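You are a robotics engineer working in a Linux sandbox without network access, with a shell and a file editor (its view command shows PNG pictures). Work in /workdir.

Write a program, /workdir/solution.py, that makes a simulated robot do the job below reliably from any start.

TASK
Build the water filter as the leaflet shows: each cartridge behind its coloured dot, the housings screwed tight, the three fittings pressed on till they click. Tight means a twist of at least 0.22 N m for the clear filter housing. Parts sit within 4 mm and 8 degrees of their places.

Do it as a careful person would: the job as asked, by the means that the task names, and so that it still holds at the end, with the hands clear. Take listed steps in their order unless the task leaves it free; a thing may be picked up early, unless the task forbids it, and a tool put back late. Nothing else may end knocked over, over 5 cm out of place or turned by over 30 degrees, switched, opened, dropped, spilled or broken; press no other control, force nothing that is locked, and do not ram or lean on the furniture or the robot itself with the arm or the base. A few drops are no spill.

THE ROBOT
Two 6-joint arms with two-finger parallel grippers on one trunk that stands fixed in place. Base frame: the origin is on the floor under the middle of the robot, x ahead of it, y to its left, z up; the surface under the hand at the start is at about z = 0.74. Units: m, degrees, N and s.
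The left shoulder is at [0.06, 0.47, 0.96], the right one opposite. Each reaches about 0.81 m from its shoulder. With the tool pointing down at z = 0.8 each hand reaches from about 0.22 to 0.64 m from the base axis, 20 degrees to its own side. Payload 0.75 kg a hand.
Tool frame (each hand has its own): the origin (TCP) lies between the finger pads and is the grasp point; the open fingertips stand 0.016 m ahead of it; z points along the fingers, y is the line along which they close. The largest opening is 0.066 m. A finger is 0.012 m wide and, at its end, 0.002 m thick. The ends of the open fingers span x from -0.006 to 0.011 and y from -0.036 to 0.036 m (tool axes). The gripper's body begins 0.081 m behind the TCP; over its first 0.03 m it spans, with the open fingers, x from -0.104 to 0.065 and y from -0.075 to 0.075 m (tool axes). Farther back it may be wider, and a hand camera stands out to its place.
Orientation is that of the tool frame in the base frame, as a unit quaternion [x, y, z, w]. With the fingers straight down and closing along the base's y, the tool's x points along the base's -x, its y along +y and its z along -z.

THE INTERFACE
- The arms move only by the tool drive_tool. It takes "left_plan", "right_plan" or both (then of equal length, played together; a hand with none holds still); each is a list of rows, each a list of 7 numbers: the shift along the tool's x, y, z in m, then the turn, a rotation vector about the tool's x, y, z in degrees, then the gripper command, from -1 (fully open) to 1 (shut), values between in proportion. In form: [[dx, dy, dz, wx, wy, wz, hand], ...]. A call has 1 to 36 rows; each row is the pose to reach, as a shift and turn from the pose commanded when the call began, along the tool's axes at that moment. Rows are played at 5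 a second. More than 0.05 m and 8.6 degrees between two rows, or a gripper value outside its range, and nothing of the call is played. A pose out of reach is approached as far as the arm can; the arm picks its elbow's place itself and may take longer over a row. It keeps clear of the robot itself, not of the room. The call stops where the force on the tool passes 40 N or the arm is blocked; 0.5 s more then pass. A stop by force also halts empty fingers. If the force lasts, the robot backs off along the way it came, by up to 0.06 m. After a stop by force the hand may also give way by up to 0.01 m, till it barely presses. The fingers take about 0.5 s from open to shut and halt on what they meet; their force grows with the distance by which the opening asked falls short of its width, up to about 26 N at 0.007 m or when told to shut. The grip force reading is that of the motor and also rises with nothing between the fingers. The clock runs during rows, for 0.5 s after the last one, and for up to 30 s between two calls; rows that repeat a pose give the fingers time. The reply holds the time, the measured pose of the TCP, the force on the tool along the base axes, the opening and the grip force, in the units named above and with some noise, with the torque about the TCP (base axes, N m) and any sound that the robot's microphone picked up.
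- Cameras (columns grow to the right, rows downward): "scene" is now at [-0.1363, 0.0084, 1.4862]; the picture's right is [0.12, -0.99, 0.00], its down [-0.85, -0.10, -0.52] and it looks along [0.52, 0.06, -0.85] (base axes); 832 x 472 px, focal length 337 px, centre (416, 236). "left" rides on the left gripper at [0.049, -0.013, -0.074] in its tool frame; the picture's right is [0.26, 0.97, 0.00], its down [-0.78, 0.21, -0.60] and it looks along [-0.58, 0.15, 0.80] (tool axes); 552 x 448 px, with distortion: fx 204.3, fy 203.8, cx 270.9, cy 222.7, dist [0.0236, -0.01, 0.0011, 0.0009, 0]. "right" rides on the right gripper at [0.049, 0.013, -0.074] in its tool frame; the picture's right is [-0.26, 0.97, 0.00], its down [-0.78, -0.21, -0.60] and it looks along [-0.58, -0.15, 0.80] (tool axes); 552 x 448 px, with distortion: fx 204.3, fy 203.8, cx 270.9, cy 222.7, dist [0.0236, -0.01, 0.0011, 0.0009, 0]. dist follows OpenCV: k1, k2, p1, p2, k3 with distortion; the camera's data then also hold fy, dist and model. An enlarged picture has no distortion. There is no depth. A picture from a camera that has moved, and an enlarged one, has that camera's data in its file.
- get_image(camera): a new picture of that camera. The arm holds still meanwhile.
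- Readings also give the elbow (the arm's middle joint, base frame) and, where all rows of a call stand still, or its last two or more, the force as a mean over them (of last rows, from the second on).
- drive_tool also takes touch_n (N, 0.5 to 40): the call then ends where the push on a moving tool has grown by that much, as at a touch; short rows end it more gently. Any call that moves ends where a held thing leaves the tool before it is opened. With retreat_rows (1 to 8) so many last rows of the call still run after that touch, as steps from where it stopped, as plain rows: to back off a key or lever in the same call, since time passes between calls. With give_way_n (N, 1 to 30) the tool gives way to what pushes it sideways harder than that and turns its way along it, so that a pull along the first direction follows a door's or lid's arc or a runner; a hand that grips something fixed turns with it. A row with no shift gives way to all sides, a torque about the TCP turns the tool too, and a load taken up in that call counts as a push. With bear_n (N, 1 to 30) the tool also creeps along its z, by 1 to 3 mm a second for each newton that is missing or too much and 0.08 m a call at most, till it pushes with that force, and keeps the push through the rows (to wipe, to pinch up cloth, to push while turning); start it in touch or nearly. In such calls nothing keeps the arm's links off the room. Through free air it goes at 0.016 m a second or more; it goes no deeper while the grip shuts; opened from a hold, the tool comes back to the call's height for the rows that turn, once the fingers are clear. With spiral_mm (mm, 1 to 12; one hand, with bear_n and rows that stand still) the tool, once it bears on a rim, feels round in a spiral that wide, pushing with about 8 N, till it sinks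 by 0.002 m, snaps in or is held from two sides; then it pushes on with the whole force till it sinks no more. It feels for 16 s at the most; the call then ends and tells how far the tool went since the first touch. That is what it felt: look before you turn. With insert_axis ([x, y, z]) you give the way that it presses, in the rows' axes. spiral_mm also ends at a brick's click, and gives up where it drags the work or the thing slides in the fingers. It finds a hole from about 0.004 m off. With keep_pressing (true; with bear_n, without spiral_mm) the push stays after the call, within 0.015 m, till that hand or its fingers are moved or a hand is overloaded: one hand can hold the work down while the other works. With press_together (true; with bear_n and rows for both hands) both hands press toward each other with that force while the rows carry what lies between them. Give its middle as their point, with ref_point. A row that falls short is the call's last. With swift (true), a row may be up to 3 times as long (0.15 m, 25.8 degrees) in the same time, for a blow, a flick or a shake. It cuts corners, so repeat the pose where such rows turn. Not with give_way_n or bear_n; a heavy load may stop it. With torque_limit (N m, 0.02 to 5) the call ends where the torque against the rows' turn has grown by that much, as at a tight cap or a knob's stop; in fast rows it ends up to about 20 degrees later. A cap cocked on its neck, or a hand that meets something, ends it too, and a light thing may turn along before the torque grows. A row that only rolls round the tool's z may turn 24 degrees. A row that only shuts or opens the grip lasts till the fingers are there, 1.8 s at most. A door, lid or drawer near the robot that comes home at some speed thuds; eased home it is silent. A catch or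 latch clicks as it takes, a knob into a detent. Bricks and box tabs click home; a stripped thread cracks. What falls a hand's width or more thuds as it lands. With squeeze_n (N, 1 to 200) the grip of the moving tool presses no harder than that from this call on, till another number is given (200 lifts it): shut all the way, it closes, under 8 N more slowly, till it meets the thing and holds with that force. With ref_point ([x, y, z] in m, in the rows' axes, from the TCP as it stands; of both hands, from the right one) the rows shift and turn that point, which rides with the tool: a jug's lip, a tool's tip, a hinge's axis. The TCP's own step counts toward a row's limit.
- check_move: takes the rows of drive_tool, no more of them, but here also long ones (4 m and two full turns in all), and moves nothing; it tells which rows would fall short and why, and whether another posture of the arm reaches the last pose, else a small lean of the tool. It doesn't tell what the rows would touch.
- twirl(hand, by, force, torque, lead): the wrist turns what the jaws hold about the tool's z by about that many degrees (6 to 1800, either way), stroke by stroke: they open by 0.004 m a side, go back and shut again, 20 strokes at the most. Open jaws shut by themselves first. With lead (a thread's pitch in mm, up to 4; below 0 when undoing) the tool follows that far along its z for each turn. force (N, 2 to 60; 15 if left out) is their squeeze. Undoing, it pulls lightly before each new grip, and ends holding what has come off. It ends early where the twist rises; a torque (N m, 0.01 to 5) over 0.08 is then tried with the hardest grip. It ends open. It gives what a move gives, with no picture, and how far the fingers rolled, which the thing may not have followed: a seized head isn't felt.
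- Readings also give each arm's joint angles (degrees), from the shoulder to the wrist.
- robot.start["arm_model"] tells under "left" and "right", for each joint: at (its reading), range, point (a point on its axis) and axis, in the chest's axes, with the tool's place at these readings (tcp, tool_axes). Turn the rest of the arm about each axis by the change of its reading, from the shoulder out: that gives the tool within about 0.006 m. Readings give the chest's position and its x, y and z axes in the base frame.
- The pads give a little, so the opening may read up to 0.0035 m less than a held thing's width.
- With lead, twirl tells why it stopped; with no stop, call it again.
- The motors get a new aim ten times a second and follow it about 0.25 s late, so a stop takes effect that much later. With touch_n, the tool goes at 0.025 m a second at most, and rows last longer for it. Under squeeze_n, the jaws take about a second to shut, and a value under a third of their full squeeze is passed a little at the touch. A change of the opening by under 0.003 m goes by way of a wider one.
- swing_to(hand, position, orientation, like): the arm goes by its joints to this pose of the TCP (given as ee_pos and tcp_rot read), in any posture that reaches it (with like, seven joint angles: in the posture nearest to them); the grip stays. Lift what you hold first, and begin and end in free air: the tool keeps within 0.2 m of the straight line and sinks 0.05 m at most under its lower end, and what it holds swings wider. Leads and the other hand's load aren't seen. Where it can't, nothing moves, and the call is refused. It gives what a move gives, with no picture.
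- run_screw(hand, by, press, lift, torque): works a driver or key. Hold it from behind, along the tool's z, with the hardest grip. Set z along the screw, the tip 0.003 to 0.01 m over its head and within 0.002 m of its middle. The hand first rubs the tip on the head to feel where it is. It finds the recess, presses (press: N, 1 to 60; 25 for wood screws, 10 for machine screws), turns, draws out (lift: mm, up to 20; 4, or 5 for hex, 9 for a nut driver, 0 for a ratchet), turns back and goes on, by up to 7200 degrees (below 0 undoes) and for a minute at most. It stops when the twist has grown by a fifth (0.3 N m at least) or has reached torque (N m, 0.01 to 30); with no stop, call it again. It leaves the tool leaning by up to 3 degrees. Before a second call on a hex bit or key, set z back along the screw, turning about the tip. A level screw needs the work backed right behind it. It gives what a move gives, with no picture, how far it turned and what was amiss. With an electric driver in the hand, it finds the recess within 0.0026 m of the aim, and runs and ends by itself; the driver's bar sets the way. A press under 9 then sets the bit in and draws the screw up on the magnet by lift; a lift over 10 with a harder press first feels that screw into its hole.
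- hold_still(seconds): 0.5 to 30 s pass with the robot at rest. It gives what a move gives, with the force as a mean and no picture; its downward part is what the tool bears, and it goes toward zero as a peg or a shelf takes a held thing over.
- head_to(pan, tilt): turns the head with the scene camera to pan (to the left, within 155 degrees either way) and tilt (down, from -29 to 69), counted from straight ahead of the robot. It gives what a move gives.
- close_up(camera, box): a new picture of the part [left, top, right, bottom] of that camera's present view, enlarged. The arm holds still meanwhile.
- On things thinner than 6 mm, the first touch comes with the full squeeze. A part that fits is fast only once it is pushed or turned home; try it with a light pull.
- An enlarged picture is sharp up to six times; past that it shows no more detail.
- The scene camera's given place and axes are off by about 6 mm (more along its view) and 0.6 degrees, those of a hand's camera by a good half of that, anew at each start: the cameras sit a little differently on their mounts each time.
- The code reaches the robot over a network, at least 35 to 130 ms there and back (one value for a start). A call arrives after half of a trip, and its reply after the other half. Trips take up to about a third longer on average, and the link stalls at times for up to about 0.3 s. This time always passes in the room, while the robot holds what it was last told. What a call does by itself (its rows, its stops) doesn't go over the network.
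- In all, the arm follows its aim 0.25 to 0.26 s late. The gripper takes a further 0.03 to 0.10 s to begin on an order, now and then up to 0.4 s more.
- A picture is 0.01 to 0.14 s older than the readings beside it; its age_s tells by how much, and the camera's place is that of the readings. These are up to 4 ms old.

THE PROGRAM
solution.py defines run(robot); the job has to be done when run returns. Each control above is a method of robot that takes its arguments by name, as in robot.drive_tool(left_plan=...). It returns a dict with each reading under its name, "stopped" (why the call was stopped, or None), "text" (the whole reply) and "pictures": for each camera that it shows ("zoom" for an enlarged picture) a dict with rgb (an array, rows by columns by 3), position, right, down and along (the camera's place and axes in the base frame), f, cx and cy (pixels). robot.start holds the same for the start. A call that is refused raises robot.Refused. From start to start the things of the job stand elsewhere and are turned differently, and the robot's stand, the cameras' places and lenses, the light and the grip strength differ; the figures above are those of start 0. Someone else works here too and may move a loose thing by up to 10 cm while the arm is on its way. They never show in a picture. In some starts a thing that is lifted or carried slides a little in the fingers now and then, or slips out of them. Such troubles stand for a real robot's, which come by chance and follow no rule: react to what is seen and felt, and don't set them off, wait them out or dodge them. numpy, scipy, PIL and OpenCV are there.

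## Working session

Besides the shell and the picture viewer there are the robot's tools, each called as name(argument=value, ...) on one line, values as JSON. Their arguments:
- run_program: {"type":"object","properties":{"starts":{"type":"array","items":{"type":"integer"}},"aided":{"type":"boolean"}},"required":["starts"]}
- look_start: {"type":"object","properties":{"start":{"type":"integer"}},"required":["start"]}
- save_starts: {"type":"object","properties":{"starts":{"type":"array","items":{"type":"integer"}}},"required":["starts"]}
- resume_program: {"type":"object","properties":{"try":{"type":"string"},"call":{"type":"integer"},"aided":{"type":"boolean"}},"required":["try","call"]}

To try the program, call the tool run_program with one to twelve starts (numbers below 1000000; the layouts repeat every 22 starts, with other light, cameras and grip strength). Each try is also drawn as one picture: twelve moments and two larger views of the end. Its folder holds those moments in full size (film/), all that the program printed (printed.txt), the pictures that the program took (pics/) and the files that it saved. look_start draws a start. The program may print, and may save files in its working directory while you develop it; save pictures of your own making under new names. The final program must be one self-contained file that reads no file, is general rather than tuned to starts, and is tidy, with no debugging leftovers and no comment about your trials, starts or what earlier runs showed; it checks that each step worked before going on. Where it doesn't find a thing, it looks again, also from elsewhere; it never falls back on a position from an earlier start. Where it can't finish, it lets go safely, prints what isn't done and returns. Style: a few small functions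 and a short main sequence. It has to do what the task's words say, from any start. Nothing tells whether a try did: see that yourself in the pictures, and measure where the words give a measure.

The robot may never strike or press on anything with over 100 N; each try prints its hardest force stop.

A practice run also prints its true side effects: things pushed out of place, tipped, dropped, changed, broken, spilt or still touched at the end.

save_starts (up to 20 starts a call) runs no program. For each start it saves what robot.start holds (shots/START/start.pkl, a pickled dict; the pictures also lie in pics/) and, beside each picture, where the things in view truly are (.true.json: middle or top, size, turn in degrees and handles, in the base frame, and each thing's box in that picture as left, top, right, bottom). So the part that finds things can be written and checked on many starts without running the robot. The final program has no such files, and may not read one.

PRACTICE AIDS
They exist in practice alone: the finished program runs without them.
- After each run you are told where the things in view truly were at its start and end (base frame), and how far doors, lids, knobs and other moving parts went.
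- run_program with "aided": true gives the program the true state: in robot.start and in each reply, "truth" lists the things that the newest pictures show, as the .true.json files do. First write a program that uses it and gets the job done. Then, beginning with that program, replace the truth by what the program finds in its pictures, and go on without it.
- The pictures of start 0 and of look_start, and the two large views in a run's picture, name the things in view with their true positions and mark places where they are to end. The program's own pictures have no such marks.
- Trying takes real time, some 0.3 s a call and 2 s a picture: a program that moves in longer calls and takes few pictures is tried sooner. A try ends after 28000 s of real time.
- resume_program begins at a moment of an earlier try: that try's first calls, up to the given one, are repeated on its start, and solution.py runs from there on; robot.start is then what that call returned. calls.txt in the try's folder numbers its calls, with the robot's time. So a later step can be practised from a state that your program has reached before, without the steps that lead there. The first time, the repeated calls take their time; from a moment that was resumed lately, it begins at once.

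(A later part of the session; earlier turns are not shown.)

```bash
cd /workdir; cat src/00_head.py src/10_geometry.py src/20_edges.py src/25_shapes.py
```

```text
"""Builds the water filter of the leaflet: rings, cartridges, end pieces, housings, fittings."""
from collections import namedtuple
from functools import partial
from itertools import permutations, product

import cv2
import numpy as np
from numpy import radians
from numpy.linalg import cholesky, inv, norm
from scipy.linalg import block_diag
from scipy.ndimage import gaussian_filter1d
from scipy.spatial.transform import Rotation

TABLE = 0.74
UP = np.array([0.0, 0.0, 1.0])
Fit = namedtuple("Fit", "pose unknowns covariance quality count")
Colour = namedtuple("Colour", "red blue hue_spread light light_spread")
SURE, SEEN = 0.26, 0.18
TOE = 25.0
FACETS = 0.00012
FAINT = 12.0
EDGE_NOISE = 1.5

# ---------------------------------------------------------------- geometry

def frame(position=(0, 0, 0), rotvec=(0, 0, 0)):
    T = np.eye(4)
    T[:3, :3] = cv2.Rodrigues(np.array(rotvec, float))[0]
    T[:3, 3] = position
    return T


def twisted(T, twist):
    """T after a shift and a turn, both given in its own axes."""
    return T @ frame(twist[:3], twist[3:])


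def difference(A, B):
    """The twist that takes B to A."""
    D = inv(B) @ A
    return np.r_[D[:3, 3], Rotation.from_matrix(D[:3, :3]).as_rotvec()]


def apply(T, points):
    return np.asarray(points, float) @ T[:3, :3].T + T[:3, 3]


def raised(T, height):
    return frame(UP * height) @ T


def yaw_of(T):
    """The turn about the upright axis, for a thing that stands and for a tool alike."""
    return np.arctan2(-T[0, 1], T[1, 1])


def tool_pose(position, azimuth, tilt):
    """A tool that points toward the azimuth, tilted that far from straight down."""
    return frame(position, UP * azimuth) @ frame(rotvec=(0, np.pi - tilt, 0))


def line(A, B, step):
    """Poses from A to B, at most step apart (a radian counts as 0.3 m)."""
    twist = difference(B, A)
    count = int(max(norm(twist[:3]), norm(twist[3:]) * 0.3) / step) + 1
    return [twisted(A, twist * k / count) for k in range(1, count + 1)]


def wrapped(angle):
    return (angle + np.pi) % (2 * np.pi) - np.pi


def unit(v):
    return v / (norm(v, axis=-1, keepdims=True) + 1e-12)


def deviations(mm, degrees):
    """Standard deviations of a twist; each of the two may be one number or three."""
    return np.r_[np.ones(3) * mm / 1000, np.ones(3) * radians(degrees)]


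def peaks(spots, merit, spacing, count, least):
    """The spots of highest merit that lie some way apart."""
    best = []
    while len(best) < count and merit.max(initial=least) > least:
        best.append(spots[merit.argmax()])
        merit = np.where(norm(spots - best[-1], axis=1) < spacing, least, merit)
    return best


def placed(cylinders, T):
    """Upright cylinders (x, y, radius, bottom, top) that are given in the frame T."""
    middles = apply(T, np.c_[cylinders[:, :2], cylinders[:, 3:].mean(1)])
    return np.c_[middles[:, :2], cylinders[:, 2], middles[:, 2:] + np.diff(cylinders[:, 3:]) * (-0.5, 0.5)]


def hidden_by(points, eye, cylinders):
    """Which points lie behind upright cylinders, seen from eye."""
    hidden = np.zeros(len(points), bool)
    ray = eye - points
    for x, y, radius, bottom, top in cylinders:
        q = points[:, :2] - (x, y)
        a, b = (ray[:, :2] ** 2).sum(1) + 1e-12, (q * ray[:, :2]).sum(1)
        root = np.sqrt(np.maximum(b * b - a * ((q ** 2).sum(1) - radius ** 2), 0))
        span = np.sort((np.array([[bottom], [top]]) - points[:, 2]) / (ray[:, 2] + 1e-12), axis=0)
        hidden |= np.maximum(np.maximum((-b - root) / a, span[0]), 1e-3) < np.minimum((root - b) / a, span[1])
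    return hidden


# ---------------------------------------------------------------- edge models
# An edge model is an array with one row for each point: its place (3), its tangent (3),
# a direction that leads out of the surface there (3), and the contrast expected across it.

ANY, LIGHT, DARK, RED, BLUE, GREEN, BRASS, PALE = range(8)
CONTRAST = np.array([[0, 0, 0], [.33, .33, .33], [-.33, -.33, -.33], [1, -1, 0], [-1, 0, 1],
                     [-1, 1, 0], [0, 0, -.8], [-.7, 0, 1]], np.float32)


def line_edges(a, b, outward, contrast, step):
    a, b = np.array(a, float), np.array(b, float)
    count = max(int(norm(b - a) / step), 1)
    points = a + (b - a) * (np.arange(count)[:, None] + 0.5) / count
    return np.c_[points, np.tile(np.r_[unit(b - a), outward, contrast], (count, 1))]


def turned_edges(profile, eye, step, at=(0, 0)):
    """The outline of a turned shape. The profile runs from the top down in rows of radius and
    height (mm), contrast as an outline and contrast as an inner crease (None: not looked for)."""
    r, z = np.array([row[:2] for row in profile]).T / 1000
    eye = eye - (*at, 0)
    bearing, distance = np.arctan2(eye[1], eye[0]), np.hypot(*eye[:2])
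    count = max(int(2 * np.pi * abs(r).max() / step), 12)
    angle = bearing + np.arange(count) * 2 * np.pi / count
    radial, around = [np.c_[np.cos(a), np.sin(a), 0 * a] for a in (angle, angle + np.pi / 2)]
    out, up = -np.diff(z), np.diff(r)
    facing = out[:, None] * (radial @ eye - r[:-1, None]) + (up * (eye[2] - z[:-1]))[:, None] > 0
    facing = np.vstack([np.full(count, eye[2] > z[0]), facing, np.full(count, eye[2] < z[-1])])
    edges = [np.zeros((0, 10))]
    for k, (_, _, outline, crease) in enumerate(profile):
        for seen, contrast in ((facing[k] != facing[k + 1], outline), (facing[k] & facing[k + 1], crease)):
            if contrast is not None:
                edges.append(np.c_[radial * r[k] + (0, 0, z[k]), around, radial, np.full(count, contrast)][seen])
        if k + 1 < len(r) and out[k] > step / 2 and outline is not None:
            cosine = (r[k] - up[k] * (eye[2] - z[k]) / out[k]) / distance
            for a in (bearing + np.arccos(cosine) * np.array([1, -1]) if abs(cosine) < 1 else ()):
                u = np.array([np.cos(a), np.sin(a), 0])
                edges.append(line_edges(u * r[k] + (0, 0, z[k]), u * r[k + 1] + (0, 0, z[k + 1]), u, outline, step))
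    return np.vstack(edges) + np.r_[at, np.zeros(8)]


def moved_edges(model, T, eye):
    """The edges of a model whose own frame lies at T."""
    edges = model(apply(inv(T), eye))
    return np.c_[apply(T, edges[:, :3]), edges[:, 3:6] @ T[:3, :3].T, edges[:, 6:9] @ T[:3, :3].T, edges[:, 9]]


def tube_edges(path, radius, contrast, eye, step):
    """The outline of a tube that bends in the x-z plane, with that of its open end."""
    end = frame(path[-1], (0, np.arctan2(*(path[-1] - path[-2])[::2]), 0))
    rim = [(radius * 1000, 0, contrast, None), (radius * 1000, -0.01, None, None)]
    edges = [moved_edges(lambda eye: turned_edges(rim, eye, step), end, eye)]
    for a, b in zip(path, path[1:]):
        side = unit(np.cross(b - a, eye - a))
        edges += [line_edges(a + u * radius, b + u * radius, u, contrast, step) for u in (side, -side)]
    return np.vstack(edges)


def base_edges(eye, step):
    edges = [turned_edges(shape, eye, step, at) for at in BOSSES for shape in (BOSS, PEG)]
    edges += [turned_edges(STUB, eye, step * 0.6, at) for at in STUBS.values()]
    for axis, side in ((0, 1), (0, -1), (1, 1), (1, -1)):
        outward, along = side * np.eye(3)[axis], np.eye(3)[1 - axis] * (SLAB[1 - axis] - 0.006)
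        beyond = eye @ outward - SLAB[axis]
        if beyond < 0:
            over_bevel = eye[2] - SLAB[2] > -beyond
            middle = outward * (SLAB[axis] - BEVEL * (not over_bevel)) + (0, 0, SLAB[2] - BEVEL * over_bevel)
            edges.append(line_edges(middle - along, middle + along, outward, LIGHT, step * 1.5))
    edges = np.vstack(edges)
    solid = [(*at, *size) for at in BOSSES for size in ((0.0208, 0.028, 0.0427), (0.004, 0.043, 0.054))]
    return edges[~hidden_by(edges[:, :3], eye, solid)]


def finger_edges(width):
    edges = []
    for side in (1, -1):
        near, far, root, near_back, shoulder = (FINGER + (0, width / 2, 0)) * (1, side, 1)
        edges += [line_edges(near, far, (0, -side, 0), DARK, 0.001),
                  line_edges(far, (far + root) / 2, (0, -side, 0), DARK, 0.0015),
                  line_edges(near_back, shoulder, (0, side, 0), DARK, 0.002)]
    return np.vstack(edges)
class Shape:
    """A kind of part: turned profiles and bent tubes about its upright axis, and where it is gripped (mm)."""

    def __init__(self, name, colour, profiles, grip_height, grip_width, tubes=()):
        self.name, self.colour, self.profiles = name, colour, profiles
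        self.grip_height, self.grip_width = grip_height / 1000, grip_width / 1000
        self.tubes = [(np.insert(path, 1, 0, axis=1) / 1000, radius / 1000, contrast) for path, radius, contrast in tubes]
        rims = np.array([row[:2] for profile in profiles for row in profile]) / 1000
        self.radius = rims[:, 0].max()
        self.solids = np.array([(0, 0, self.radius, 0, rims[:, 1].max())] + [
            (x, 0, radius, z - radius, z + radius) for path, radius, _ in self.tubes for a, b in zip(path, path[1:])
            for x, _, z in np.linspace(a, b, int(norm(b - a) / 0.009) + 2)[1:]])
        self.height = self.solids[:, 4].max()
        self.skin = np.outer(np.linspace(0.1, 0.9, 7), UP * rims[:, 1].max())
        self.hull = np.array([(x + r * np.cos(a), r * np.sin(a), z) for x, _, r, *ends in self.solids for z in ends
                              for a in np.arange(0, 2 * np.pi, np.pi / 6 if r > 0.008 else np.pi / 2)])

    def cylinders(self, pose):
        return placed(self.solids, pose)

    def leeway(self, mm, lean, turn):
        """A spread of its pose; a turn about its axis shows only on a part with a nozzle or neck."""
        return deviations(np.array(mm), np.array([lean, lean, turn * bool(self.tubes)]))

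    def edges(self, eye, step):
        edges = np.vstack([turned_edges(profile, eye, step) for profile in self.profiles]
                          + [tube_edges(*tube, eye, step) for tube in self.tubes])
        core = [(0, 0, r / 1000 - 0.001, z_low / 1000, z / 1000 - 0.001) for profile in self.profiles
                for (r, z, *_), (_, z_low, *_) in zip(profile, profile[1:]) if z - z_low > 8]
        return edges[~hidden_by(edges[:, :3], eye, core)]


def cartridge(name, colour, contrast):
    nub = [(4.2, 101, LIGHT, None), (5.7, 100, LIGHT, None), (5.7, 95.5, None, None)]
    body = [(16.7, 94.4, contrast, None), (17.5, 92.9, contrast, None), (17.5, 0, contrast, None)]
    return Shape(name + " cartridge", colour, [nub, body], 80, 34.6)


def outline(contrast, *corners):
    return [(*corner, contrast, None) for corner in corners]


WHITE = Colour(0.34, 0.328, 0.03, 0.8, 0.5)
RING = Shape("ring", Colour(0.59, 0.17, 0.08, 0.5, 0.8), [outline(RED, (28.35, 6), (28.95, 5.4), (28.95, 0.6), (28.35, 0)),
                                                          outline(RED, (-24.6, 6), (-24, 5.4), (-24, 0.6), (-24.6, 0))], 3, 58)
BEADS = np.array([(0.0265 * np.cos(a), 0.0265 * np.sin(a), 0.003, 0, 0.006) for a in np.arange(30) * np.pi / 15])
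RING.skin = BEADS[::3, :3] + 0.001 * UP
CARTRIDGES = [cartridge("white", WHITE, ANY), cartridge("black", Colour(0.34, 0.33, 0.06, 0.2, 0.55), DARK),
              cartridge("green", Colour(0.24, 0.33, 0.05, 0.38, 0.7), GREEN)]
CAP = Shape("end piece", Colour(0.19, 0.51, 0.1, 0.55, 0.8), [outline(BLUE, (11.5, 12), (14, 9.5), (14, 0))], 7, 28)
HOUSING = Shape("housing", Colour(0.32, 0.35, 0.04, 0.75, 0.8),
                [outline(PALE, (24.4, 125), (27.8, 121.8)) + [(27.8, 17, None, None)], [(28.7, 17, ANY, ANY), (28.7, 0, ANY, None)]], 108, 55.5)
ELBOW = Shape("elbow", Colour(0.327, 0.345, 0.04, 0.45, 0.7), [outline(ANY, (8.5, 30), (10.5, 28), (10.5, 0))], 16, 21,
              [([(11, 21.5), (21.9, 21.5)], 6.3, ANY), ([(22.1, 21.5), (25.4, 21.5)], 5.2, BLUE)])
KNOB = Shape("knob", Colour(0.61, 0.19, 0.12, 0.55, 0.8), [outline(RED, (9.4, 20.1), (12.6, 16.7), (12.6, 0))], 12, 25)
SPOUT = Shape("spout", Colour(0.35, 0.32, 0.09, 0.5, 2), [[(9.5, 24.3, ANY, ANY), (15, 19.5, ANY, ANY), (15, 0, ANY, None)]], 80, 8,
              [([(0, 26), (0, 112), (2.5, 122), (12.5, 132), (27, 136), (39.5, 135.5), (49.5, 132.5), (55, 123), (56, 102)], 4, ANY)])
EASIEST_FIRST = [*CARTRIDGES[:0:-1], CAP, KNOB, HOUSING, CARTRIDGES[0], RING, ELBOW, SPOUT]

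# The filter base, in its own frame: x to the back, y to the left, z up from the table.
SLAB, BEVEL = (0.060, 0.125, 0.028), 0.0034
BOSSES = [(0.022, 0.083), (0.022, 0.0), (0.022, -0.083)]
STUBS = {"elbow": (-0.042, 0.1), "knob": (-0.042, -0.04), "spout": (-0.042, -0.1)}
DOTS = np.array([[(-0.06, y + 0.0215 + side, 0.014) for side in (-0.002, 0, 0.002)] for _, y in BOSSES])
DOT_COLOURS = [Colour(0.36, 0.31, 0.05, 0.55, 0.5), Colour(0.4, 0.26, 0.2, 0.09, 0.6), Colour(0.28, 0.3, 0.04, 0.27, 0.6)]
BOSS = [(21.3, 43, ANY, None), (23, 41.2, ANY, None), (23, 33.5, None, None), (22.7, 28, None, None)]
PEG = [(4.2, 55, LIGHT, None), (5.9, 53.5, ANY, None), (5.9, 44, None, None), (5.9, 43, None, None)]
STUB = outline(BRASS, (2.6, 39.1), (4.25, 37.7), (4.25, 28))
BASE = Shape("base", Colour(0.33, 0.33, 0.3, 1, 3), [BOSS], 0, 0)
BASE.edges, BASE.hull = base_edges, np.array([(x, y, z) for x in (-1, 1) for y in (-1, 1) for z in (0, 2)]) * SLAB
BASE.skin = np.array([(-0.022, y, SLAB[2]) for y in np.linspace(-0.11, 0.11, 12)])
BASE.solids = np.array([(*at, *size) for at in BOSSES for size in ((0.023, 0, 0.043), (0.006, 0, 0.055))]
                       + [(*at, 0.005, 0, 0.04) for at in STUBS.values()])

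# The hand, in the tool's frame; a finger's y counts from its inner face.
FINGER = np.array([[8.15, 0, 16], [-1.6, 0, 16], [-20.35, 5.4, -35], [8.15, 2.16, 16], [14.5, 15.3, -15]]) / 1000
FINGER_HULL = np.array([[9, -1, 17], [-2.5, -1, 17], [9, 3.5, 17], [-2.5, 3.5, 17], [-30, 6, -60], [27, 6, -60],
                        [16, 17, -15], [26, 40, -50], [-26, 40, -50]]) / 1000
PINCH = np.array([0.0035, 0, 0.0115])
HAND_BOXES = np.array([[-35, 35, -75, 75, -111, -81], [35, 65, -33, 33, -100, -70], [-104, -35, -25, 25, -125, -81],
                       [-40, 40, -40, 40, -220, -111]]) / 1000
```

```bash
cd /workdir; cat src/30_picture.py src/35_detect.py src/40_belief.py
```

```text
# ---------------------------------------------------------------- pictures

def camera_pose(data):
    axes = np.array([data["right"], data["down"], data["along"]]).T
    return frame(data["position"], Rotation.from_matrix(axes).as_rotvec())


class Picture:
    """An undistorted picture, its camera's pose, and a mask of the pixels that may be used."""

    def __init__(self, data, pose, white=None):
        self.rgb, self.pose, self.white = data["rgb"].astype(np.float32), pose, white
        self.tones = 110 * np.log(self.rgb + TOE)
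        self.focal, self.centre = data["f"], np.array([data["cx"], data["cy"]])
        self.usable = np.zeros(self.rgb.shape[:2], np.uint8)
        self.usable[4:-4, 4:-4] = 1
        self.slopes = {}

    def project(self, points):
        local = apply(inv(self.pose), points)
        return local[..., :2] / np.maximum(local[..., 2:], 0.005) * self.focal + self.centre

    def hide(self, points):
        hull = cv2.convexHull(self.project(points).clip(-3000, 3000).astype(np.int32))
        cv2.fillConvexPoly(self.usable, hull, 0)

    def colour_at(self, points):
        return np.median(sample(self.rgb, self.project(points)[None])[0], axis=0)

    def likeness(self, points, colour):
        """How like that colour the picture is at each point (hypotheses by points), from 0 to 1."""
        pixels = self.project(points)
        rgb = sample(self.rgb, pixels) / self.white + 0.01
        shares = rgb[..., ::2] / rgb.sum(-1, keepdims=True)
        off = ((shares - (colour.red, colour.blue)) ** 2).sum(-1) / colour.hue_spread ** 2
        return np.exp(-off / 2 - (np.log(rgb.mean(-1) / colour.light) / colour.light_spread) ** 2 / 2) * sample(self.usable, pixels)

    def normals(self, edges, pose):
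        points = apply(pose, edges[:, :3])
        tangent, outward = [self.project(points + 1e-4 * edges[:, k:k + 3] @ pose[:3, :3].T) - self.project(points) for k in (3, 6)]
        normals = unit(tangent)[:, ::-1] * (1, -1)
        return normals * np.where((normals * outward).sum(1) < 0, -1, 1)[:, None]

    def slope(self, contrast, blur):
        """The gradient of the colour that marks this contrast, as the height of a step."""
        if (contrast, blur) not in self.slopes:
            grey = cv2.GaussianBlur(self.tones @ CONTRAST[contrast], (0, 0), blur)
            both = np.dstack([cv2.Sobel(grey, -1, 1, 0), cv2.Sobel(grey, -1, 0, 1)])
            self.slopes[contrast, blur] = both * (-0.3 * blur) * self.usable[..., None]
        return self.slopes[contrast, blur]

    def agreement(self, pixels, normals, contrasts, blur):
        """How well the picture shows an edge at each pixel (hypotheses by points), from 0 to 1."""
        result = np.zeros(pixels.shape[:2], np.float32)
        normals = np.broadcast_to(normals, pixels.shape)
        for contrast in np.unique(contrasts):
            these = contrasts == contrast
            for channel in [contrast] if contrast != ANY else [LIGHT, PALE]:
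                g, n = sample(self.slope(channel, blur), pixels[:, these]), normals[:, these]
                across = g[..., 0] * n[..., 0] + g[..., 1] * n[..., 1]
                across = (np.abs(across) if contrast == ANY else across) - np.abs(g[..., 0] * n[..., 1] - g[..., 1] * n[..., 0])
                result[:, these] = np.maximum(result[:, these], across / (np.abs(across) + FAINT))
        return result

    def nearest_edges(self, pixels, normals, contrasts, reach):
        """For each point the way along its normal to the likeliest edge, and that edge's strength."""
        way = np.arange(-reach - 3, reach + 3.1, 0.5)
        lines = pixels[:, None] + way[:, None] * normals[:, None]
        colours = sum(sample(self.tones, lines + k * normals[:, None, ::-1] * (1, -1)) for k in (-2, 0, 2)) / 3
        change = -gaussian_filter1d(colours, 2.0, axis=1, order=1) * 6
        height = np.where(contrasts[:, None] == ANY, norm(change, axis=2) * 0.6,
                          np.einsum("nkc,nc->nk", change, CONTRAST[contrasts]))[:, 5:-5]
        peak = (height[:, 1:-1] >= height[:, :-2]) & (height[:, 1:-1] > height[:, 2:]) & (height[:, 1:-1] > 0)
        merit = peak * np.sqrt(height[:, 1:-1].clip(0)) * np.exp(-(way[6:-6] / reach) ** 2)
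        best = merit.argmax(1)
        a, b, c = [height[np.arange(len(best)), best + k] for k in range(3)]
        found = merit.max(1) > 0
        return (way[6:-6][best] + 0.25 * (a - c) / np.minimum(a - 2 * b + c, -1e-6)) * found, found * b / (abs(b) + FAINT)


def sample(image, pixels):
    pixels = pixels.astype(np.float32)
    return np.concatenate([cv2.remap(image, part, None, cv2.INTER_LINEAR)
                           for part in np.array_split(pixels, len(pixels) // 30000 + 1)])


def linearise(picture, model, pose, spread):
    """A model's usable edge points in the picture, and how they move with each unknown."""
    edges = model(apply(inv(pose), picture.pose[:3, 3]), pose)
    points = apply(pose, edges[:, :3])
    keep = sample(picture.usable, picture.project(points)[None])[0] > 0 if len(points) else []
    edges, points = edges[keep], points[keep]
    pixels = picture.project(points)
    shifts = (spread[:3].T[:, None] + np.cross(spread[3:].T[:, None], edges[:, :3])) @ pose[:3, :3].T
    return pixels, picture.normals(edges, pose), edges[:, 9].astype(int), (picture.project(points + 1e-3 * shifts) - pixels) * 1e3


def search(picture, pixels, normals, contrasts, motion):
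    """A few likely values of the unknowns, found by trying many, from blurred to sharp."""
    random, size = np.random.default_rng(0), len(motion)
    stiffness = np.einsum("anc,bnc->ab", motion, motion) / len(pixels)
    trials = random.normal(size=(4000, size)) * 1.2
    widest = np.sqrt(np.linalg.eigvalsh(stiffness)[-1])
    for blur in [b for b in (8, 4, 2) if b < widest / 2.5] + [1.2]:
        step = cholesky(inv(stiffness / (1.2 * blur) ** 2 + 2 * np.eye(size)))
        for _ in range(2):
            places = pixels + np.tensordot(trials, motion, 1)
            merit = picture.agreement(places, normals, contrasts, blur).mean(1) - 0.004 * (trials ** 2).sum(1)
            best, left = [], trials[np.argsort(-merit)[:400]]
            while len(left) and len(best) < 12:
                best.append(left[0])
                left = left[(((left - left[0]) @ stiffness) * (left - left[0])).sum(1) > (0.8 * blur) ** 2]
            trials = np.vstack([best, np.repeat(best, 60, 0) + random.normal(size=(60 * len(best), size)) @ step.T * 0.6])
    return best[:4]


def refine(picture, model, pose, spread, x, reaches=(5, 4, 3, 2, 2)):
    """The fit nearest to the unknowns x, by drawing the model's points to the picture's edges."""
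    for reach in reaches:
        pixels, normals, contrasts, motion = linearise(picture, model, twisted(pose, spread @ x), spread)
        if len(pixels) < 15:
            return Fit(pose, x, np.eye(len(x)), 0.0, 0)
        offset, strength = picture.nearest_edges(pixels, normals, contrasts, reach)
        slope, step = np.einsum("knc,nc->nk", motion, normals), 0 * x
        leeway = np.hypot(reach / 3, FACETS * picture.focal / norm((pose - picture.pose)[:3, 3]))
        for _ in range(4):
            weight = strength / (1 + ((offset - slope @ step) / leeway) ** 2) ** 2
            information = slope.T @ (slope * weight[:, None]) / EDGE_NOISE ** 2 + np.eye(len(x))
            step = np.linalg.solve(information, slope.T @ (weight * offset) / EDGE_NOISE ** 2 - x)
        x = x + step
    return Fit(twisted(pose, spread @ x), x, inv(information), weight.mean(), len(weight))


def fit(picture, model, pose, spread):
    """Fit an edge model whose pose may be off by twists of spread @ (unit normal unknowns)."""
    pixels, normals, contrasts, motion = linearise(picture, model, pose, spread)
    some = slice(None, None, len(pixels) // 250 + 1)
    guesses = search(picture, pixels[some], normals[some], contrasts[some], motion[:, some]) if len(pixels) >= 15 else []
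    return max([refine(picture, model, pose, spread, x) for x in guesses or [np.zeros(spread.shape[1])]],
               key=lambda found: found.quality * min(found.count / max(len(pixels), 1), 1) - 0.004 * norm(found.unknowns) ** 2)


# ---------------------------------------------------------------- finding things on the table

def visible_edges(picture, shape, blockers):
    """The shape's edge model for this picture, less what upright cylinders hide."""
    def model(eye, pose):
        edges = shape.edges(eye, np.clip(5 * norm(eye) / picture.focal, 0.0007, 0.003))
        return edges[~hidden_by(apply(pose, edges[:, :3]), picture.pose[:3, 3], blockers)]
    return model


def outline_merits(picture, edges, pose, spots):
    """How well each edge point shows with the pose shifted to each spot."""
    pixels = picture.project(apply(pose, edges[:, :3]) + (spots - pose[:3, 3])[:, None])
    return picture.agreement(pixels, picture.normals(edges, pose), edges[:, 9].astype(int), 1.5)


def likely_spots(picture, shape, spots, count, yaw=0.0):
    """The few spots where the shape's colour and the outline of its body show best."""
    if not len(spots):
        return []
    likeness = picture.likeness(spots[:, None] + shape.skin, shape.colour).mean(1)
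    spots, merit = spots[likeness > 0.25], np.sqrt(likeness[likeness > 0.25])
    tiles = np.round(spots[:, :2] / 0.06) @ (1, 1000)
    for tile in np.unique(tiles):
        middle = frame(spots[tiles == tile].mean(0), UP * yaw)
        edges = shape.edges(apply(inv(middle), picture.pose[:3, 3]), 0.004)
        body = edges[norm(edges[:, :2], axis=1) < shape.radius + 0.001] if shape.tubes else edges
        merit[tiles == tile] *= outline_merits(picture, body, middle, spots[tiles == tile]).mean(1)
    return peaks(spots, merit, 0.012, count, 0.1)


def aligned(picture, shape, spot, yaws):
    """The upright pose near a spot that explains the most edges in the picture."""
    near, merits = spot + np.mgrid[-4:5, -4:5, :1].reshape(3, -1).T * 0.001, []
    for yaw in yaws:
        pose = frame(spot, UP * yaw)
        eye = apply(inv(pose), picture.pose[:3, 3])
        edges = shape.edges(eye, 0.002)
        cells = picture.project(apply(pose, edges[:, :3])) / picture.focal * norm(eye) // 0.003
        distinct = np.unique(cells, axis=0, return_index=True)[1]
        merits.append((outline_merits(picture, edges[distinct], pose, near) - 0.2).sum(1))
    turn, shift = np.unravel_index(np.argmax(merits), np.shape(merits))
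    return frame(near[shift], UP * yaws[turn])


def judge(picture, shape, pose, blockers):
    """How sure it is that the shape stands about there, and its best pose."""
    spread = np.diag(deviations(np.array([2, 2, 1]), np.array([0.7, 0.7, 4])))
    found = refine(picture, visible_edges(picture, shape, blockers), pose, spread, np.zeros(6), (4, 3, 2.5))
    skin = apply(found.pose, shape.skin)
    seen = ~hidden_by(skin, picture.pose[:3, 3], blockers)
    likeness = picture.likeness(skin[None], shape.colour)[0] @ seen / max(seen.sum(), 0.6 * len(skin))
    return found.quality * np.sqrt(likeness), frame((*found.pose[:2, 3], TABLE), UP * yaw_of(found.pose))


# ---------------------------------------------------------------- what is known, and how well

class Belief:
    """A Kalman filter over all that is uncertain; each arm, camera and thing owns a block of it."""

    def __init__(self):
        self.mean, self.covariance = np.zeros(0), np.zeros((0, 0))

    def add(self, spread):
        self.mean = np.r_[self.mean, 0 * spread]
        self.covariance = block_diag(self.covariance, np.diag(spread ** 2))
        return slice(len(self.mean) - len(spread), len(self.mean))

    def loosen(self, block, covariance, keep=1.0):
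        self.mean[block] *= keep
        self.covariance[block] *= keep
        self.covariance[:, block] *= keep
        self.covariance[block, block] += covariance

    def slope(self, pose_of):
        pose = pose_of(self.mean)
        return np.array([difference(pose_of(self.mean + step), pose) for step in np.eye(len(self.mean)) * 1e-5]).T * 1e5

    def replace(self, block, pose_of):
        """Let the block stand for the error of that pose from now on."""
        change = np.eye(len(self.mean))
        change[block] = self.slope(pose_of)
        self.covariance = change @ self.covariance @ change.T
        self.mean[block] = 0

    def spread(self, pose_of, noise):
        """The spread of a pose, and how unit normal unknowns of that spread bear on the belief."""
        slope = self.slope(pose_of)
        spread = cholesky(slope @ self.covariance @ slope.T + np.diag(noise ** 2))
        return spread, self.covariance @ slope.T @ inv(spread).T

    def learn(self, gain, found):
        self.mean += gain @ found.unknowns
        self.covariance -= gain @ (np.eye(6) - found.covariance) @ gain.T


class Thing:
    """A thing with an uncertain pose, either in the room or on its carrier (a hand, the base)."""

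    def __init__(self, belief, shape):
        self.belief, self.shape, self.block = belief, shape, belief.add(np.zeros(6))
        self.carrier, self.anchor, self.seated, self.sureness = None, None, False, SURE

    def local(self, x=None):
        return twisted(self.anchor, (self.belief.mean if x is None else x)[self.block])

    def pose(self, x=None):
        return self.carrier.pose(x) @ self.local(x) if self.carrier else self.local(x)

    def foot(self):
        """Where its foot would be if it stood upright about its grip."""
        return apply(self.pose(), UP * self.shape.grip_height) - UP * self.shape.grip_height

    def forget(self):
        self.carrier, self.anchor = None, None

    def put(self, anchor, spread, carrier=None):
        self.carrier, self.anchor = carrier, anchor
        self.belief.loosen(self.block, np.diag(spread ** 2), keep=0)

    def loosen(self, spread):
        self.belief.loosen(self.block, np.diag(spread ** 2))

    def hand_to(self, carrier):
        def relative(x):
            return inv(carrier.pose(x)) @ self.pose(x) if carrier else self.pose(x)
        anchor = relative(self.belief.mean)
        self.belief.replace(self.block, relative)
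        self.carrier, self.anchor = carrier, anchor


class Camera:
    """A camera that sits a little off its given place, on the head or on a hand."""

    def __init__(self, robot, belief, name, mount_error, arm=None):
        self.robot, self.belief, self.name, self.arm = robot, belief, name, arm
        self.block = belief.add(mount_error)
        self.white = np.full(3, 180, np.float32)
        self.mount(robot.start)

    def mount(self, reply):
        self.lens = reply["pictures"][self.name]
        self.given = (inv(self.arm.reading) if self.arm else np.eye(4)) @ camera_pose(self.lens)

    def pose(self, x=None):
        own = twisted(self.given, (self.belief.mean if x is None else x)[self.block])
        return self.arm.pose(x) @ own if self.arm else own

    def picture(self, points, fingers=False):
        """An enlarged picture that shows as much of these points as the camera sees."""
        size = np.array(self.lens["rgb"].shape[1::-1])
        points = np.vstack([points + shift for shift in np.r_[np.eye(3), -np.eye(3)] * 0.012])
        pixels = Picture(self.lens, self.pose()).project(points).clip(0, size)
        extent = size * np.clip((np.ptp(pixels, axis=0) / size).max(), 0.17, 1)
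        corner = ((pixels.min(0) + pixels.max(0) - extent) / 2).clip(0, size - extent)
        reply = self.robot.close_up(camera=self.name, box=[int(v) for v in (*corner, *(corner + extent))])
        picture = Picture(reply["pictures"]["zoom"], self.pose(), self.white)
        for side in (1, -1) if self.arm and not fingers else ():
            picture.hide(apply(self.arm.pose(), (FINGER_HULL + (0, self.arm.width / 2, 0)) * (1, side, 1)))
        return picture
```

```bash
cd /workdir; cat src/50_arm.py src/60_plan.py src/70_bench.py
```

```text
# ---------------------------------------------------------------- arms

UPPER_ARM, FOREARM, HAND = 0.3059, 0.3, 0.2
ELBOW_CRANK = radians([0, -11.31, 11.31, 0, 0, 0])
JOINTS = [0, 1, 3, 4, 5, 6]
OPEN = 0.066
STICKING = 0.016
MOST_LEAD = np.array([[0.025], [0.1]])
FLEX = deviations(1.3, 0.4)


class Setback(Exception):
    """A step did not work; it may after a new look."""


class Arm:
    """An arm whose readings are off by joint offsets and flex, and whose joints stick."""

    def __init__(self, robot, belief, side):
        self.robot, self.belief, self.side = robot, belief, side
        model = robot.start["arm_model"][side]
        self.shoulder = np.add(model["point"][1], robot.start["chest position"])
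        self.mirror = np.where([1, 0, 0, 1, 0, 1], -np.sign(self.shoulder[1]), 1)
        self.limits = np.sort((radians(model["range"])[JOINTS].T - ELBOW_CRANK) * self.mirror, axis=0)
        self.limits += radians([[3, 3, 30, 4, 4, 4], [-3, -2, -8, -4, -4, -4]])
        self.offsets = belief.add(np.r_[radians([1.5, 1.5, 1.5, 2, 2, 3.5]), 0.002, 0.002, 0.002])
        self.flex = belief.add(FLEX)
        self.reading, self.opening, self.lead = None, OPEN, np.zeros((2, 3))
        self.read(robot.start)
        self.command = self.reading
        self.camera = Camera(robot, belief, side, deviations(np.array([3.5, 3.5, 6]), 0.4), self)

    def forward(self, angles):
        azimuth, lean, elbow, *wrist = angles
        T = frame(self.shoulder, UP * azimuth) @ frame(rotvec=(0, lean, 0)) @ frame(UP * UPPER_ARM, (0, elbow, 0))
        return T @ frame(UP * FOREARM, UP * wrist[0]) @ frame(rotvec=(0, wrist[1], 0)) @ frame(UP * HAND, UP * wrist[2])

    def inverse(self, poses, roll=0.0):
        """Joint angles for the poses, stretched out where too far, with the forearm's roll near roll."""
        poses = np.array(poses)
        wrist = poses[:, :3, 3] - HAND * poses[:, :3, 2] - self.shoulder
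        span = norm(wrist, axis=1)
        azimuth = np.arctan2(wrist[:, 1], wrist[:, 0])
        elbow = np.arccos(((span ** 2 - UPPER_ARM ** 2 - FOREARM ** 2) / (2 * UPPER_ARM * FOREARM)).clip(-1, 0.98))
        lean = np.arccos(wrist[:, 2] / span) - np.arctan2(FOREARM * np.sin(elbow), UPPER_ARM + FOREARM * np.cos(elbow))
        R = Rotation.from_euler("ZY", np.c_[azimuth, lean + elbow]).inv().as_matrix() @ poses[:, :3, :3]
        flip = np.where(R[:, 0, 2] * np.cos(roll) + R[:, 1, 2] * np.sin(roll) < 0, -1, 1)
        return np.c_[azimuth, lean, elbow, np.arctan2(flip * R[:, 1, 2], flip * R[:, 0, 2]),
                     flip * np.arccos(R[:, 2, 2].clip(-1, 1)), np.arctan2(flip * R[:, 2, 1], -flip * R[:, 2, 0])]

    def pose(self, x=None):
        """Where the tool truly is."""
        x = self.belief.mean if x is None else x
        return frame(x[self.offsets][6:]) @ twisted(self.forward(self.angles + x[self.offsets][:6]), x[self.flex])

    def angles_for(self, poses, roll=0.0):
        """What the joints read when the tool is truly at these poses."""
        x = self.belief.mean
        return self.inverse(frame(-x[self.offsets][6:]) @ np.array(poses) @ inv(twisted(np.eye(4), x[self.flex])),
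                            roll) - x[self.offsets][:6]

    def within_reach(self, pose):
        """The pose, drawn toward the shoulder where it would stretch the arm."""
        wrist = apply(pose, (0, 0, -HAND)) - self.shoulder
        return frame(wrist * (1, 1, 0) * min(np.sqrt(0.57 ** 2 - wrist[2] ** 2) / norm(wrist[:2]) - 1, 0)) @ pose

    def read(self, reply):
        before, self.reply = self.reading, reply
        self.reading = frame(reply[self.side + "_ee_pos"], Rotation.from_quat(reply[self.side + "_tcp_rot"]).as_rotvec())
        self.angles = self.inverse([self.reading], radians(reply[self.side + "_joint angles"][4]) * self.mirror[3])[0]
        self.width, self.force = reply[self.side + "_gripper_width"], np.array(reply[self.side + "_force"])
        if before is not None:
            keep = np.exp(-norm(difference(self.reading, before) * [4, 4, 4, 1, 1, 1]))
            self.belief.loosen(self.flex, np.diag(FLEX ** 2) * (1 - keep ** 2), keep)

    def order(self, control, **arguments):
        try:
            self.read(getattr(self.robot, control)(**arguments))
        except self.robot.Refused as refusal:
            raise Setback(str(refusal))

    def drive(self, commands, **options):
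        """Play commanded poses; tells why it stopped, if it did."""
        for first in range(0, len(commands), 36):
            twists = [difference(pose, self.command) for pose in commands[first:first + 36]]
            rows = [[*t[:3].tolist(), *np.degrees(t[3:]).tolist(), 1 - 2 * self.opening / OPEN] for t in twists]
            self.order("drive_tool", **{self.side + "_plan": rows}, **options)
            if self.reply["stopped"] or "bear_n" in options:
                self.command = self.reading
                return self.reply["stopped"]
            if "out of reach" in self.reply["text"]:
                self.command = self.aim(self.pose())
                return None
            self.command = twisted(self.command, twists[-1])

    def aim(self, pose):
        """The command that brings the tool to a true pose from above."""
        reading = self.forward(self.angles_for([pose], self.angles[3])[0])
        return twisted(reading, (self.lead @ reading[:3, :3]).ravel())

    def lag(self):
        """The shift and turn by which the tool trails its command, in the room's axes."""
        return difference(self.command, self.reading).reshape(2, 3) @ self.reading[:3, :3].T

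    def follow(self, poses, step=0.025, **options):
        stops = [self.command] + [self.aim(pose) for pose in poses]
        return self.drive([T for a, b in zip(stops, stops[1:]) for T in line(a, b, step)], **options)

    def lift(self, height, step, back=UP):
        self.follow([frame(back * (height + STICKING)) @ self.pose()], step)

    def lower(self, pose, point=PINCH, tolerance=0.015, back=UP):
        """Come down on a pose, where the joints' friction acts alike each time, till the point is over its place."""
        for attempt in range(12):
            rise = max(STICKING + 0.008 - (self.pose() - pose)[:3, 3] @ back * 2.5, 0)
            if self.follow([frame(back * rise) @ pose, pose] if rise > 0.003 else [pose], 0.012):
                raise Setback("the hand met something on its way down")
            self.lead = (self.lead + (self.lag() - self.lead) / (attempt + 1.2)).clip(-MOST_LEAD, MOST_LEAD)
            off = apply(self.pose(), point) - apply(pose, point)
            miss = norm(off - 0.7 * back * (off @ back))
            if miss < tolerance * (1 + 0.05 * attempt):
                return
        if miss > tolerance + 0.004:
            raise Setback("the hand does not get where it should")

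    def bear(self, force, rows=6, **options):
        """Creep straight down till the tool pushes with that force; tells whether something clicked."""
        self.drive([self.command] * rows, bear_n=force, insert_axis=(-UP @ self.pose()[:3, :3]).tolist(), **options)
        return "snap" in self.reply["text"] or "click" in self.reply["text"]

    def swing(self, angles):
        """Go to these joint angles, in rows if the arm finds no way of its own."""
        pose = self.forward(angles)
        like = np.insert(np.degrees(angles * self.mirror + ELBOW_CRANK), 2, 0)
        try:
            self.order("swing_to", hand=self.side, position=pose[:3, 3].tolist(), like=like.tolist(),
                       orientation=Rotation.from_matrix(pose[:3, :3]).as_quat().tolist())
            self.command = self.reading if self.reply["stopped"] else pose
        except Setback:
            stops = [self.command] + [self.forward(between) for between in np.linspace(self.angles, angles, 13)[1:]]
            self.drive([T for a, b in zip(stops, stops[1:]) for T in line(a, b, 0.03)])
        if self.reply["stopped"]:
            raise Setback(self.reply["stopped"])

    def grip(self, opening, **options):
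        self.opening = float(np.clip(opening, 0, OPEN))
        self.drive([self.command], **options)

# ---------------------------------------------------------------- planning

CRUISE = TABLE + 0.2
TRUNK_FRONT = 0.585
OTHER_KIT = -0.37
TILTS, AZIMUTHS = radians(np.arange(0, 61, 5)), radians(np.arange(0, 360, 10))
Grasp = namedtuple("Grasp", "arm tilt azimuth turn")
Move = namedtuple("Move", "cost grasp part seat")
Seat = namedtuple("Seat", "shape host at yaw entry clearance", defaults=[0, 0])


def hand_points(opening):
    """Points on the hand's surface, but for the very fingertips."""
    finger = np.array([(x, y, z) for z in np.arange(-0.07, 0.01, 0.013) for y in (0.003, min(0.04, 0.01 - 0.55 * z))
                       for x in (0.011 - 0.22 * z, 0.002, -0.007 + 0.37 * z)]) + (0, opening / 2, 0)
    boxes = [np.array(np.meshgrid(*[np.linspace(a, b, int((b - a) / 0.024) + 2) for a, b in box.reshape(3, 2)])).reshape(3, -1).T
             for box in HAND_BOXES]
    return np.vstack([finger, finger * (1, -1, 1), *boxes])


def gap_to_cylinders(points, cylinders):
    x, y, z = np.moveaxis(points, -1, 0).astype(np.float32, order="C")
    gap = np.ones_like(x)
    for u, v, radius, bottom, top in np.float32(cylinders):
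        gap = np.minimum(gap, np.maximum(np.sqrt((x - u) ** 2 + (y - v) ** 2) - radius, np.maximum(z - top, bottom - z)))
    return gap


def gap_to_fixtures(points, bench, base):
    """The gap to the table, the slab, the two leaflets and the other kit."""
    x, y, z = np.moveaxis(apply(inv(bench), points), -1, 0)
    leaflets = np.max([0.08 + 0.3 * z - x, z - 0.3, np.minimum(abs(y) - 0.2, y + 0.41)], axis=0)
    slab = (abs(apply(inv(base), points)) - SLAB).max(-1)
    return np.min([leaflets, np.maximum(y - OTHER_KIT, z - 0.03), slab + 0.008, z + 0.008], axis=0)


def crowding(gap):
    return np.where(gap < 0.004, np.inf, (np.maximum(0.025 - gap, 0) / 0.01) ** 2)


def grasp_poses(foot, shape, azimuths=AZIMUTHS, tilts=TILTS):
    """The tool's poses, by tilt and azimuth, that pinch a part whose foot is there."""
    poses = []
    for tilt in tilts:
        tip = (FINGER[0] - PINCH) @ (np.sin(tilt), 0, np.cos(tilt))
        point = foot + UP * max(shape.grip_height, tip - 0.001)
        poses.append([tool_pose(point, azimuth, tilt) @ frame(-PINCH) for azimuth in azimuths])
    return np.array(poses)


def carried(poses, points):
    return points @ poses[..., :3, :3].swapaxes(-1, -2) + poses[..., None, :3, 3]


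def opening_for(shape):
    return min(OPEN, shape.grip_width + 0.022)


def strain(arm, poses, lift, cruise):
    """The cost of working between these poses and lift above them, and of getting there; endless where the arm cannot."""
    low = angles = arm.angles_for(poses)
    cost = (radians(35) / low[:, 2]) ** 3 + (low[:, 2] / radians(130)) ** 8
    for height in sorted([0, lift, cruise / 2, cruise]):
        angles = arm.angles_for(raised(poses, height), angles[:, 3])
        margin = np.minimum(angles - arm.limits[0], arm.limits[1] - angles) + np.eye(6)[2] * (height > lift)
        margin, bend = margin.min(1), angles[:, 4] * np.sign(low[:, 4])
        cost += np.where((margin < 0) | (bend < radians(10)), np.inf, np.exp(-margin / 0.12) + np.exp(1 - bend / 0.25)) / 2
    wrist = raised(poses, cruise)[:, :3] @ (0, 0, -HAND, 1)
    cost += np.where(norm(wrist - arm.shoulder, axis=1) > 0.63, np.inf, 0)
    cost += crowding(poses[:, :3] @ (0, 0, -0.07, 1) @ (1, 0, 0.4) - TRUNK_FRONT)
    return cost + 0.7 * (low[:, 3] ** 2 + (low[:, 5] / 1.5) ** 2) * (1 - 0.7 * (low[:, 4] > 0.9))


def own_costs(shape):
    """The cost of each tilt and azimuth. A nozzle or neck must point out between the fingers, ahead or straight back,
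    unless the fingers lean far enough to reach in under the neck."""
    tilts = TILTS[:, None]
    room = np.where((tilts > radians(38)) & (shape is SPOUT), radians(51) + tilts, radians(15.5) + 0.3 * tilts)
    aside = abs(wrapped(AZIMUTHS)) % (np.pi - 0.01) / room * bool(shape.tubes)
    return tilts / 0.3 + np.where(aside > 1, np.inf, 3 * aside ** 4)


def way_back(tool, shape):
    """The way on which an open hand leaves a part, and comes to it: upward, but along itself from under the spout's neck."""
    return -tool[:3, 2] if shape is SPOUT else UP


def steps_of(angle):
    return int(round(angle / AZIMUTHS[1])) % len(AZIMUTHS)


def carry_costs(source, own, yaw, target):
    """The cost of a carry between two stations, by arm, tilt, azimuth and the part's turn."""
    count = np.arange(len(AZIMUTHS))
    return (source + np.roll(own, steps_of(yaw), 1))[..., None] + target[:, :, (count[:, None] + count) % len(count)]


def cheapest(costs, arms, turn=None):
    """The least of such costs and its grasp, for any turn or for the one given."""
    costs = costs if turn is None else costs[..., [steps_of(turn)]]
    arm, tilt, azimuth, steps = np.unravel_index(costs.argmin(), costs.shape)
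    return costs.min(), Grasp(arms[arm], TILTS[tilt], AZIMUTHS[azimuth], AZIMUTHS[steps] if turn is None else turn)


# ---------------------------------------------------------------- the bench

UPRIGHT = np.array([1, 1, 0, 0, 0, 1])
ANYWHERE, THIS_KIT, WELL_WITHIN = np.array([[(-0.29, 0.27), (-0.46, 0.37)], [(-0.25, 0.19), (-0.35, 0.335)],
                                            [(-0.19, 0.06), (-0.32, 0.26)]])
BASE_SHIFTS = [deviations(0.6, 0.25) * UPRIGHT, deviations(4, 2) * UPRIGHT]


class Bench:
    """The robot and all that it knows of the things before it."""

    def __init__(self, robot):
        self.robot, self.belief = robot, Belief()
        self.arms = [Arm(robot, self.belief, side) for side in ("left", "right")]
        self.head = Camera(robot, self.belief, "scene", deviations(np.array([5, 5, 9]), 0.6))
        self.base = Thing(self.belief, BASE)
        self.parts = [Thing(self.belief, shape) for shape in [RING, CAP, HOUSING] * 3 + CARTRIDGES + [ELBOW, KNOB, SPOUT]]
        self.origin, self.dots, self.refuted = None, np.zeros((3, 3)), []

    def held(self, arm):
        return [part for part in self.parts if part.carrier is arm]

    def known(self):
        return [thing for thing in [self.base] + self.parts if thing.anchor is not None]

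    def loose(self):
        return [part for part in self.parts if part.anchor is not None and not part.carrier]

    def missing(self, shape):
        return [part for part in self.parts if part.shape is shape and part.anchor is None]

    def refute(self, part):
        """Forget a part that is not where it seemed to be, and ask more of the next sighting there."""
        self.refuted.append(part.foot())
        part.forget()

    def doubt(self, spot):
        return 1.15 ** sum(norm(spot - other) < 0.03 for other in self.refuted)

    def cylinders(self, without=()):
        return np.vstack([thing.shape.cylinders(thing.pose()) for thing in self.known() if thing not in without] + [np.zeros((0, 5))])

    def blockers(self, thing=None):
        """The cylinders that may hide a thing."""
        rings = [part for part in self.known() if part.shape is RING]
        host = [thing.carrier] if thing and thing.shape is CAP else []
        held = [placed(BEADS, ring.pose()) for ring in rings if ring.carrier in self.arms and ring is not thing]
        return np.vstack([self.cylinders([thing] + host + rings)] + held) + (0, 0, 0.001, 0.001, 0)

    def model(self, picture, thing):
        """The edge model of a thing together with the parts that are seated on it."""
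        members = [(thing, np.eye(4))] + [(part, part.local()) for part in self.parts if part.carrier is thing and part.seated]
        models = [(visible_edges(picture, member.shape, self.blockers(member)), T) for member, T in members]
        return lambda eye, pose: np.vstack([moved_edges(partial(model, pose=pose @ T), T, eye) for model, T in models])

    def gap(self, points, without=()):
        gap = gap_to_cylinders(points, self.cylinders(without))
        return gap if self.origin is None else np.minimum(gap, gap_to_fixtures(points, self.origin, self.base.pose()))

    def spots(self, step, room, area=ANYWHERE, without=()):
        """Places on the table with that much room around them."""
        spots = apply(self.origin, np.mgrid[slice(*area[0], step), slice(*area[1], step), :1].reshape(3, -1).T)
        fixtures = gap_to_fixtures(spots + UP * 0.1, self.origin, raised(self.base.pose(), 0.1)) - 0.008
        return spots[np.minimum(gap_to_cylinders(spots, self.cylinders(without)), fixtures) > room]

    def look(self, camera, thing, picture=None):
        """Fit the thing in a picture and learn from it; tells whether it was there."""
        picture = picture or camera.picture(apply(thing.pose(), thing.shape.hull))
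        picture.pose = camera.pose()
        return self.observe(camera, picture, thing, self.model(picture, thing))

    def observe(self, camera, picture, body, model):
        spread, gain = self.belief.spread(lambda x: picture.pose @ inv(camera.pose(x)) @ body.pose(x), deviations(0.25, 0.12))
        found = fit(picture, model, body.pose(), spread)
        if found.quality > SEEN:
            self.belief.learn(gain, found)
        return found.quality > SEEN

    def look_for(self, camera, thing, *spreads, picture=None):
        """Look at a thing that may have moved by one of these spreads, the least that explains the picture."""
        margin = np.r_[np.eye(3), -np.eye(3)][:, None] * spreads[-1][:3]
        picture = picture or camera.picture((apply(thing.pose(), thing.shape.hull) + margin).reshape(-1, 3))
        for spread in spreads:
            thing.loosen(spread)
            if self.look(camera, thing, picture):
                return True
        return False

    def tool_costs(self, arm, part, poses, lift):
        """The cost of each of these poses of the tool at a part, with room to rise by lift."""
        costs = strain(arm, poses, lift, CRUISE + part.shape.grip_height - apply(poses[0], PINCH)[2])
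        able = np.isfinite(costs)
        costs[able] += crowding(self.gap(carried(poses[able], hand_points(opening_for(part.shape))), [part]).min(1))
        return costs

    def station_costs(self, part, foot, lift):
        """The cost, by arm, tilt and azimuth, of gripping the part with its foot there."""
        grips = grasp_poses(foot, part.shape).reshape(-1, 4, 4)
        stages = [(grips, lift)] + [(grips @ frame((0, 0, -0.1)), 0)] * (part.shape is SPOUT)
        return np.reshape([np.max([self.tool_costs(arm, part, *stage) for stage in stages], 0) for arm in self.arms], (2, len(TILTS), -1))

    def travel(self, arm, pose):
        """Go up, across by the joints at a safe height, and down to the pose."""
        held = self.held(arm)
        points = np.vstack([hand_points(arm.width), FINGER] + [apply(part.local(), part.shape.hull) for part in held])
        ends = [raised(T, max(CRUISE - apply(T, points)[:, 2].min(), 0)) for T in (arm.pose(), pose)]
        arm.follow([raised(ends[0], STICKING)])
        roll = arm.angles_for([pose])[0, 3]
        for back in np.arange(0, 0.2, 0.04):
            stops = [arm.angles_for([frame((-k, 0, 0.7 * k)) @ T], roll)[0].clip(*arm.limits)
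                     for T, k, roll in ((ends[0], back, arm.angles[3]), (ends[1], back, roll), (ends[1], 0, roll))]
            path = np.array([arm.forward(angles) for angles in np.linspace(stops[0], stops[1], 12)])
            if self.gap(carried(path, points), held).min() > 0.02:
                break
        for angles in stops if back else stops[2:]:
            arm.swing(angles)
        arm.lead = arm.lag()
        arm.lower(pose)

    def park(self, arms=None):
        for arm in arms or self.arms:
            pose = tool_pose(arm.shoulder + (0.2, 0, 0.1), 0, 0)
            if norm(difference(arm.pose(), pose)) > 0.15:
                self.travel(arm, pose)
```

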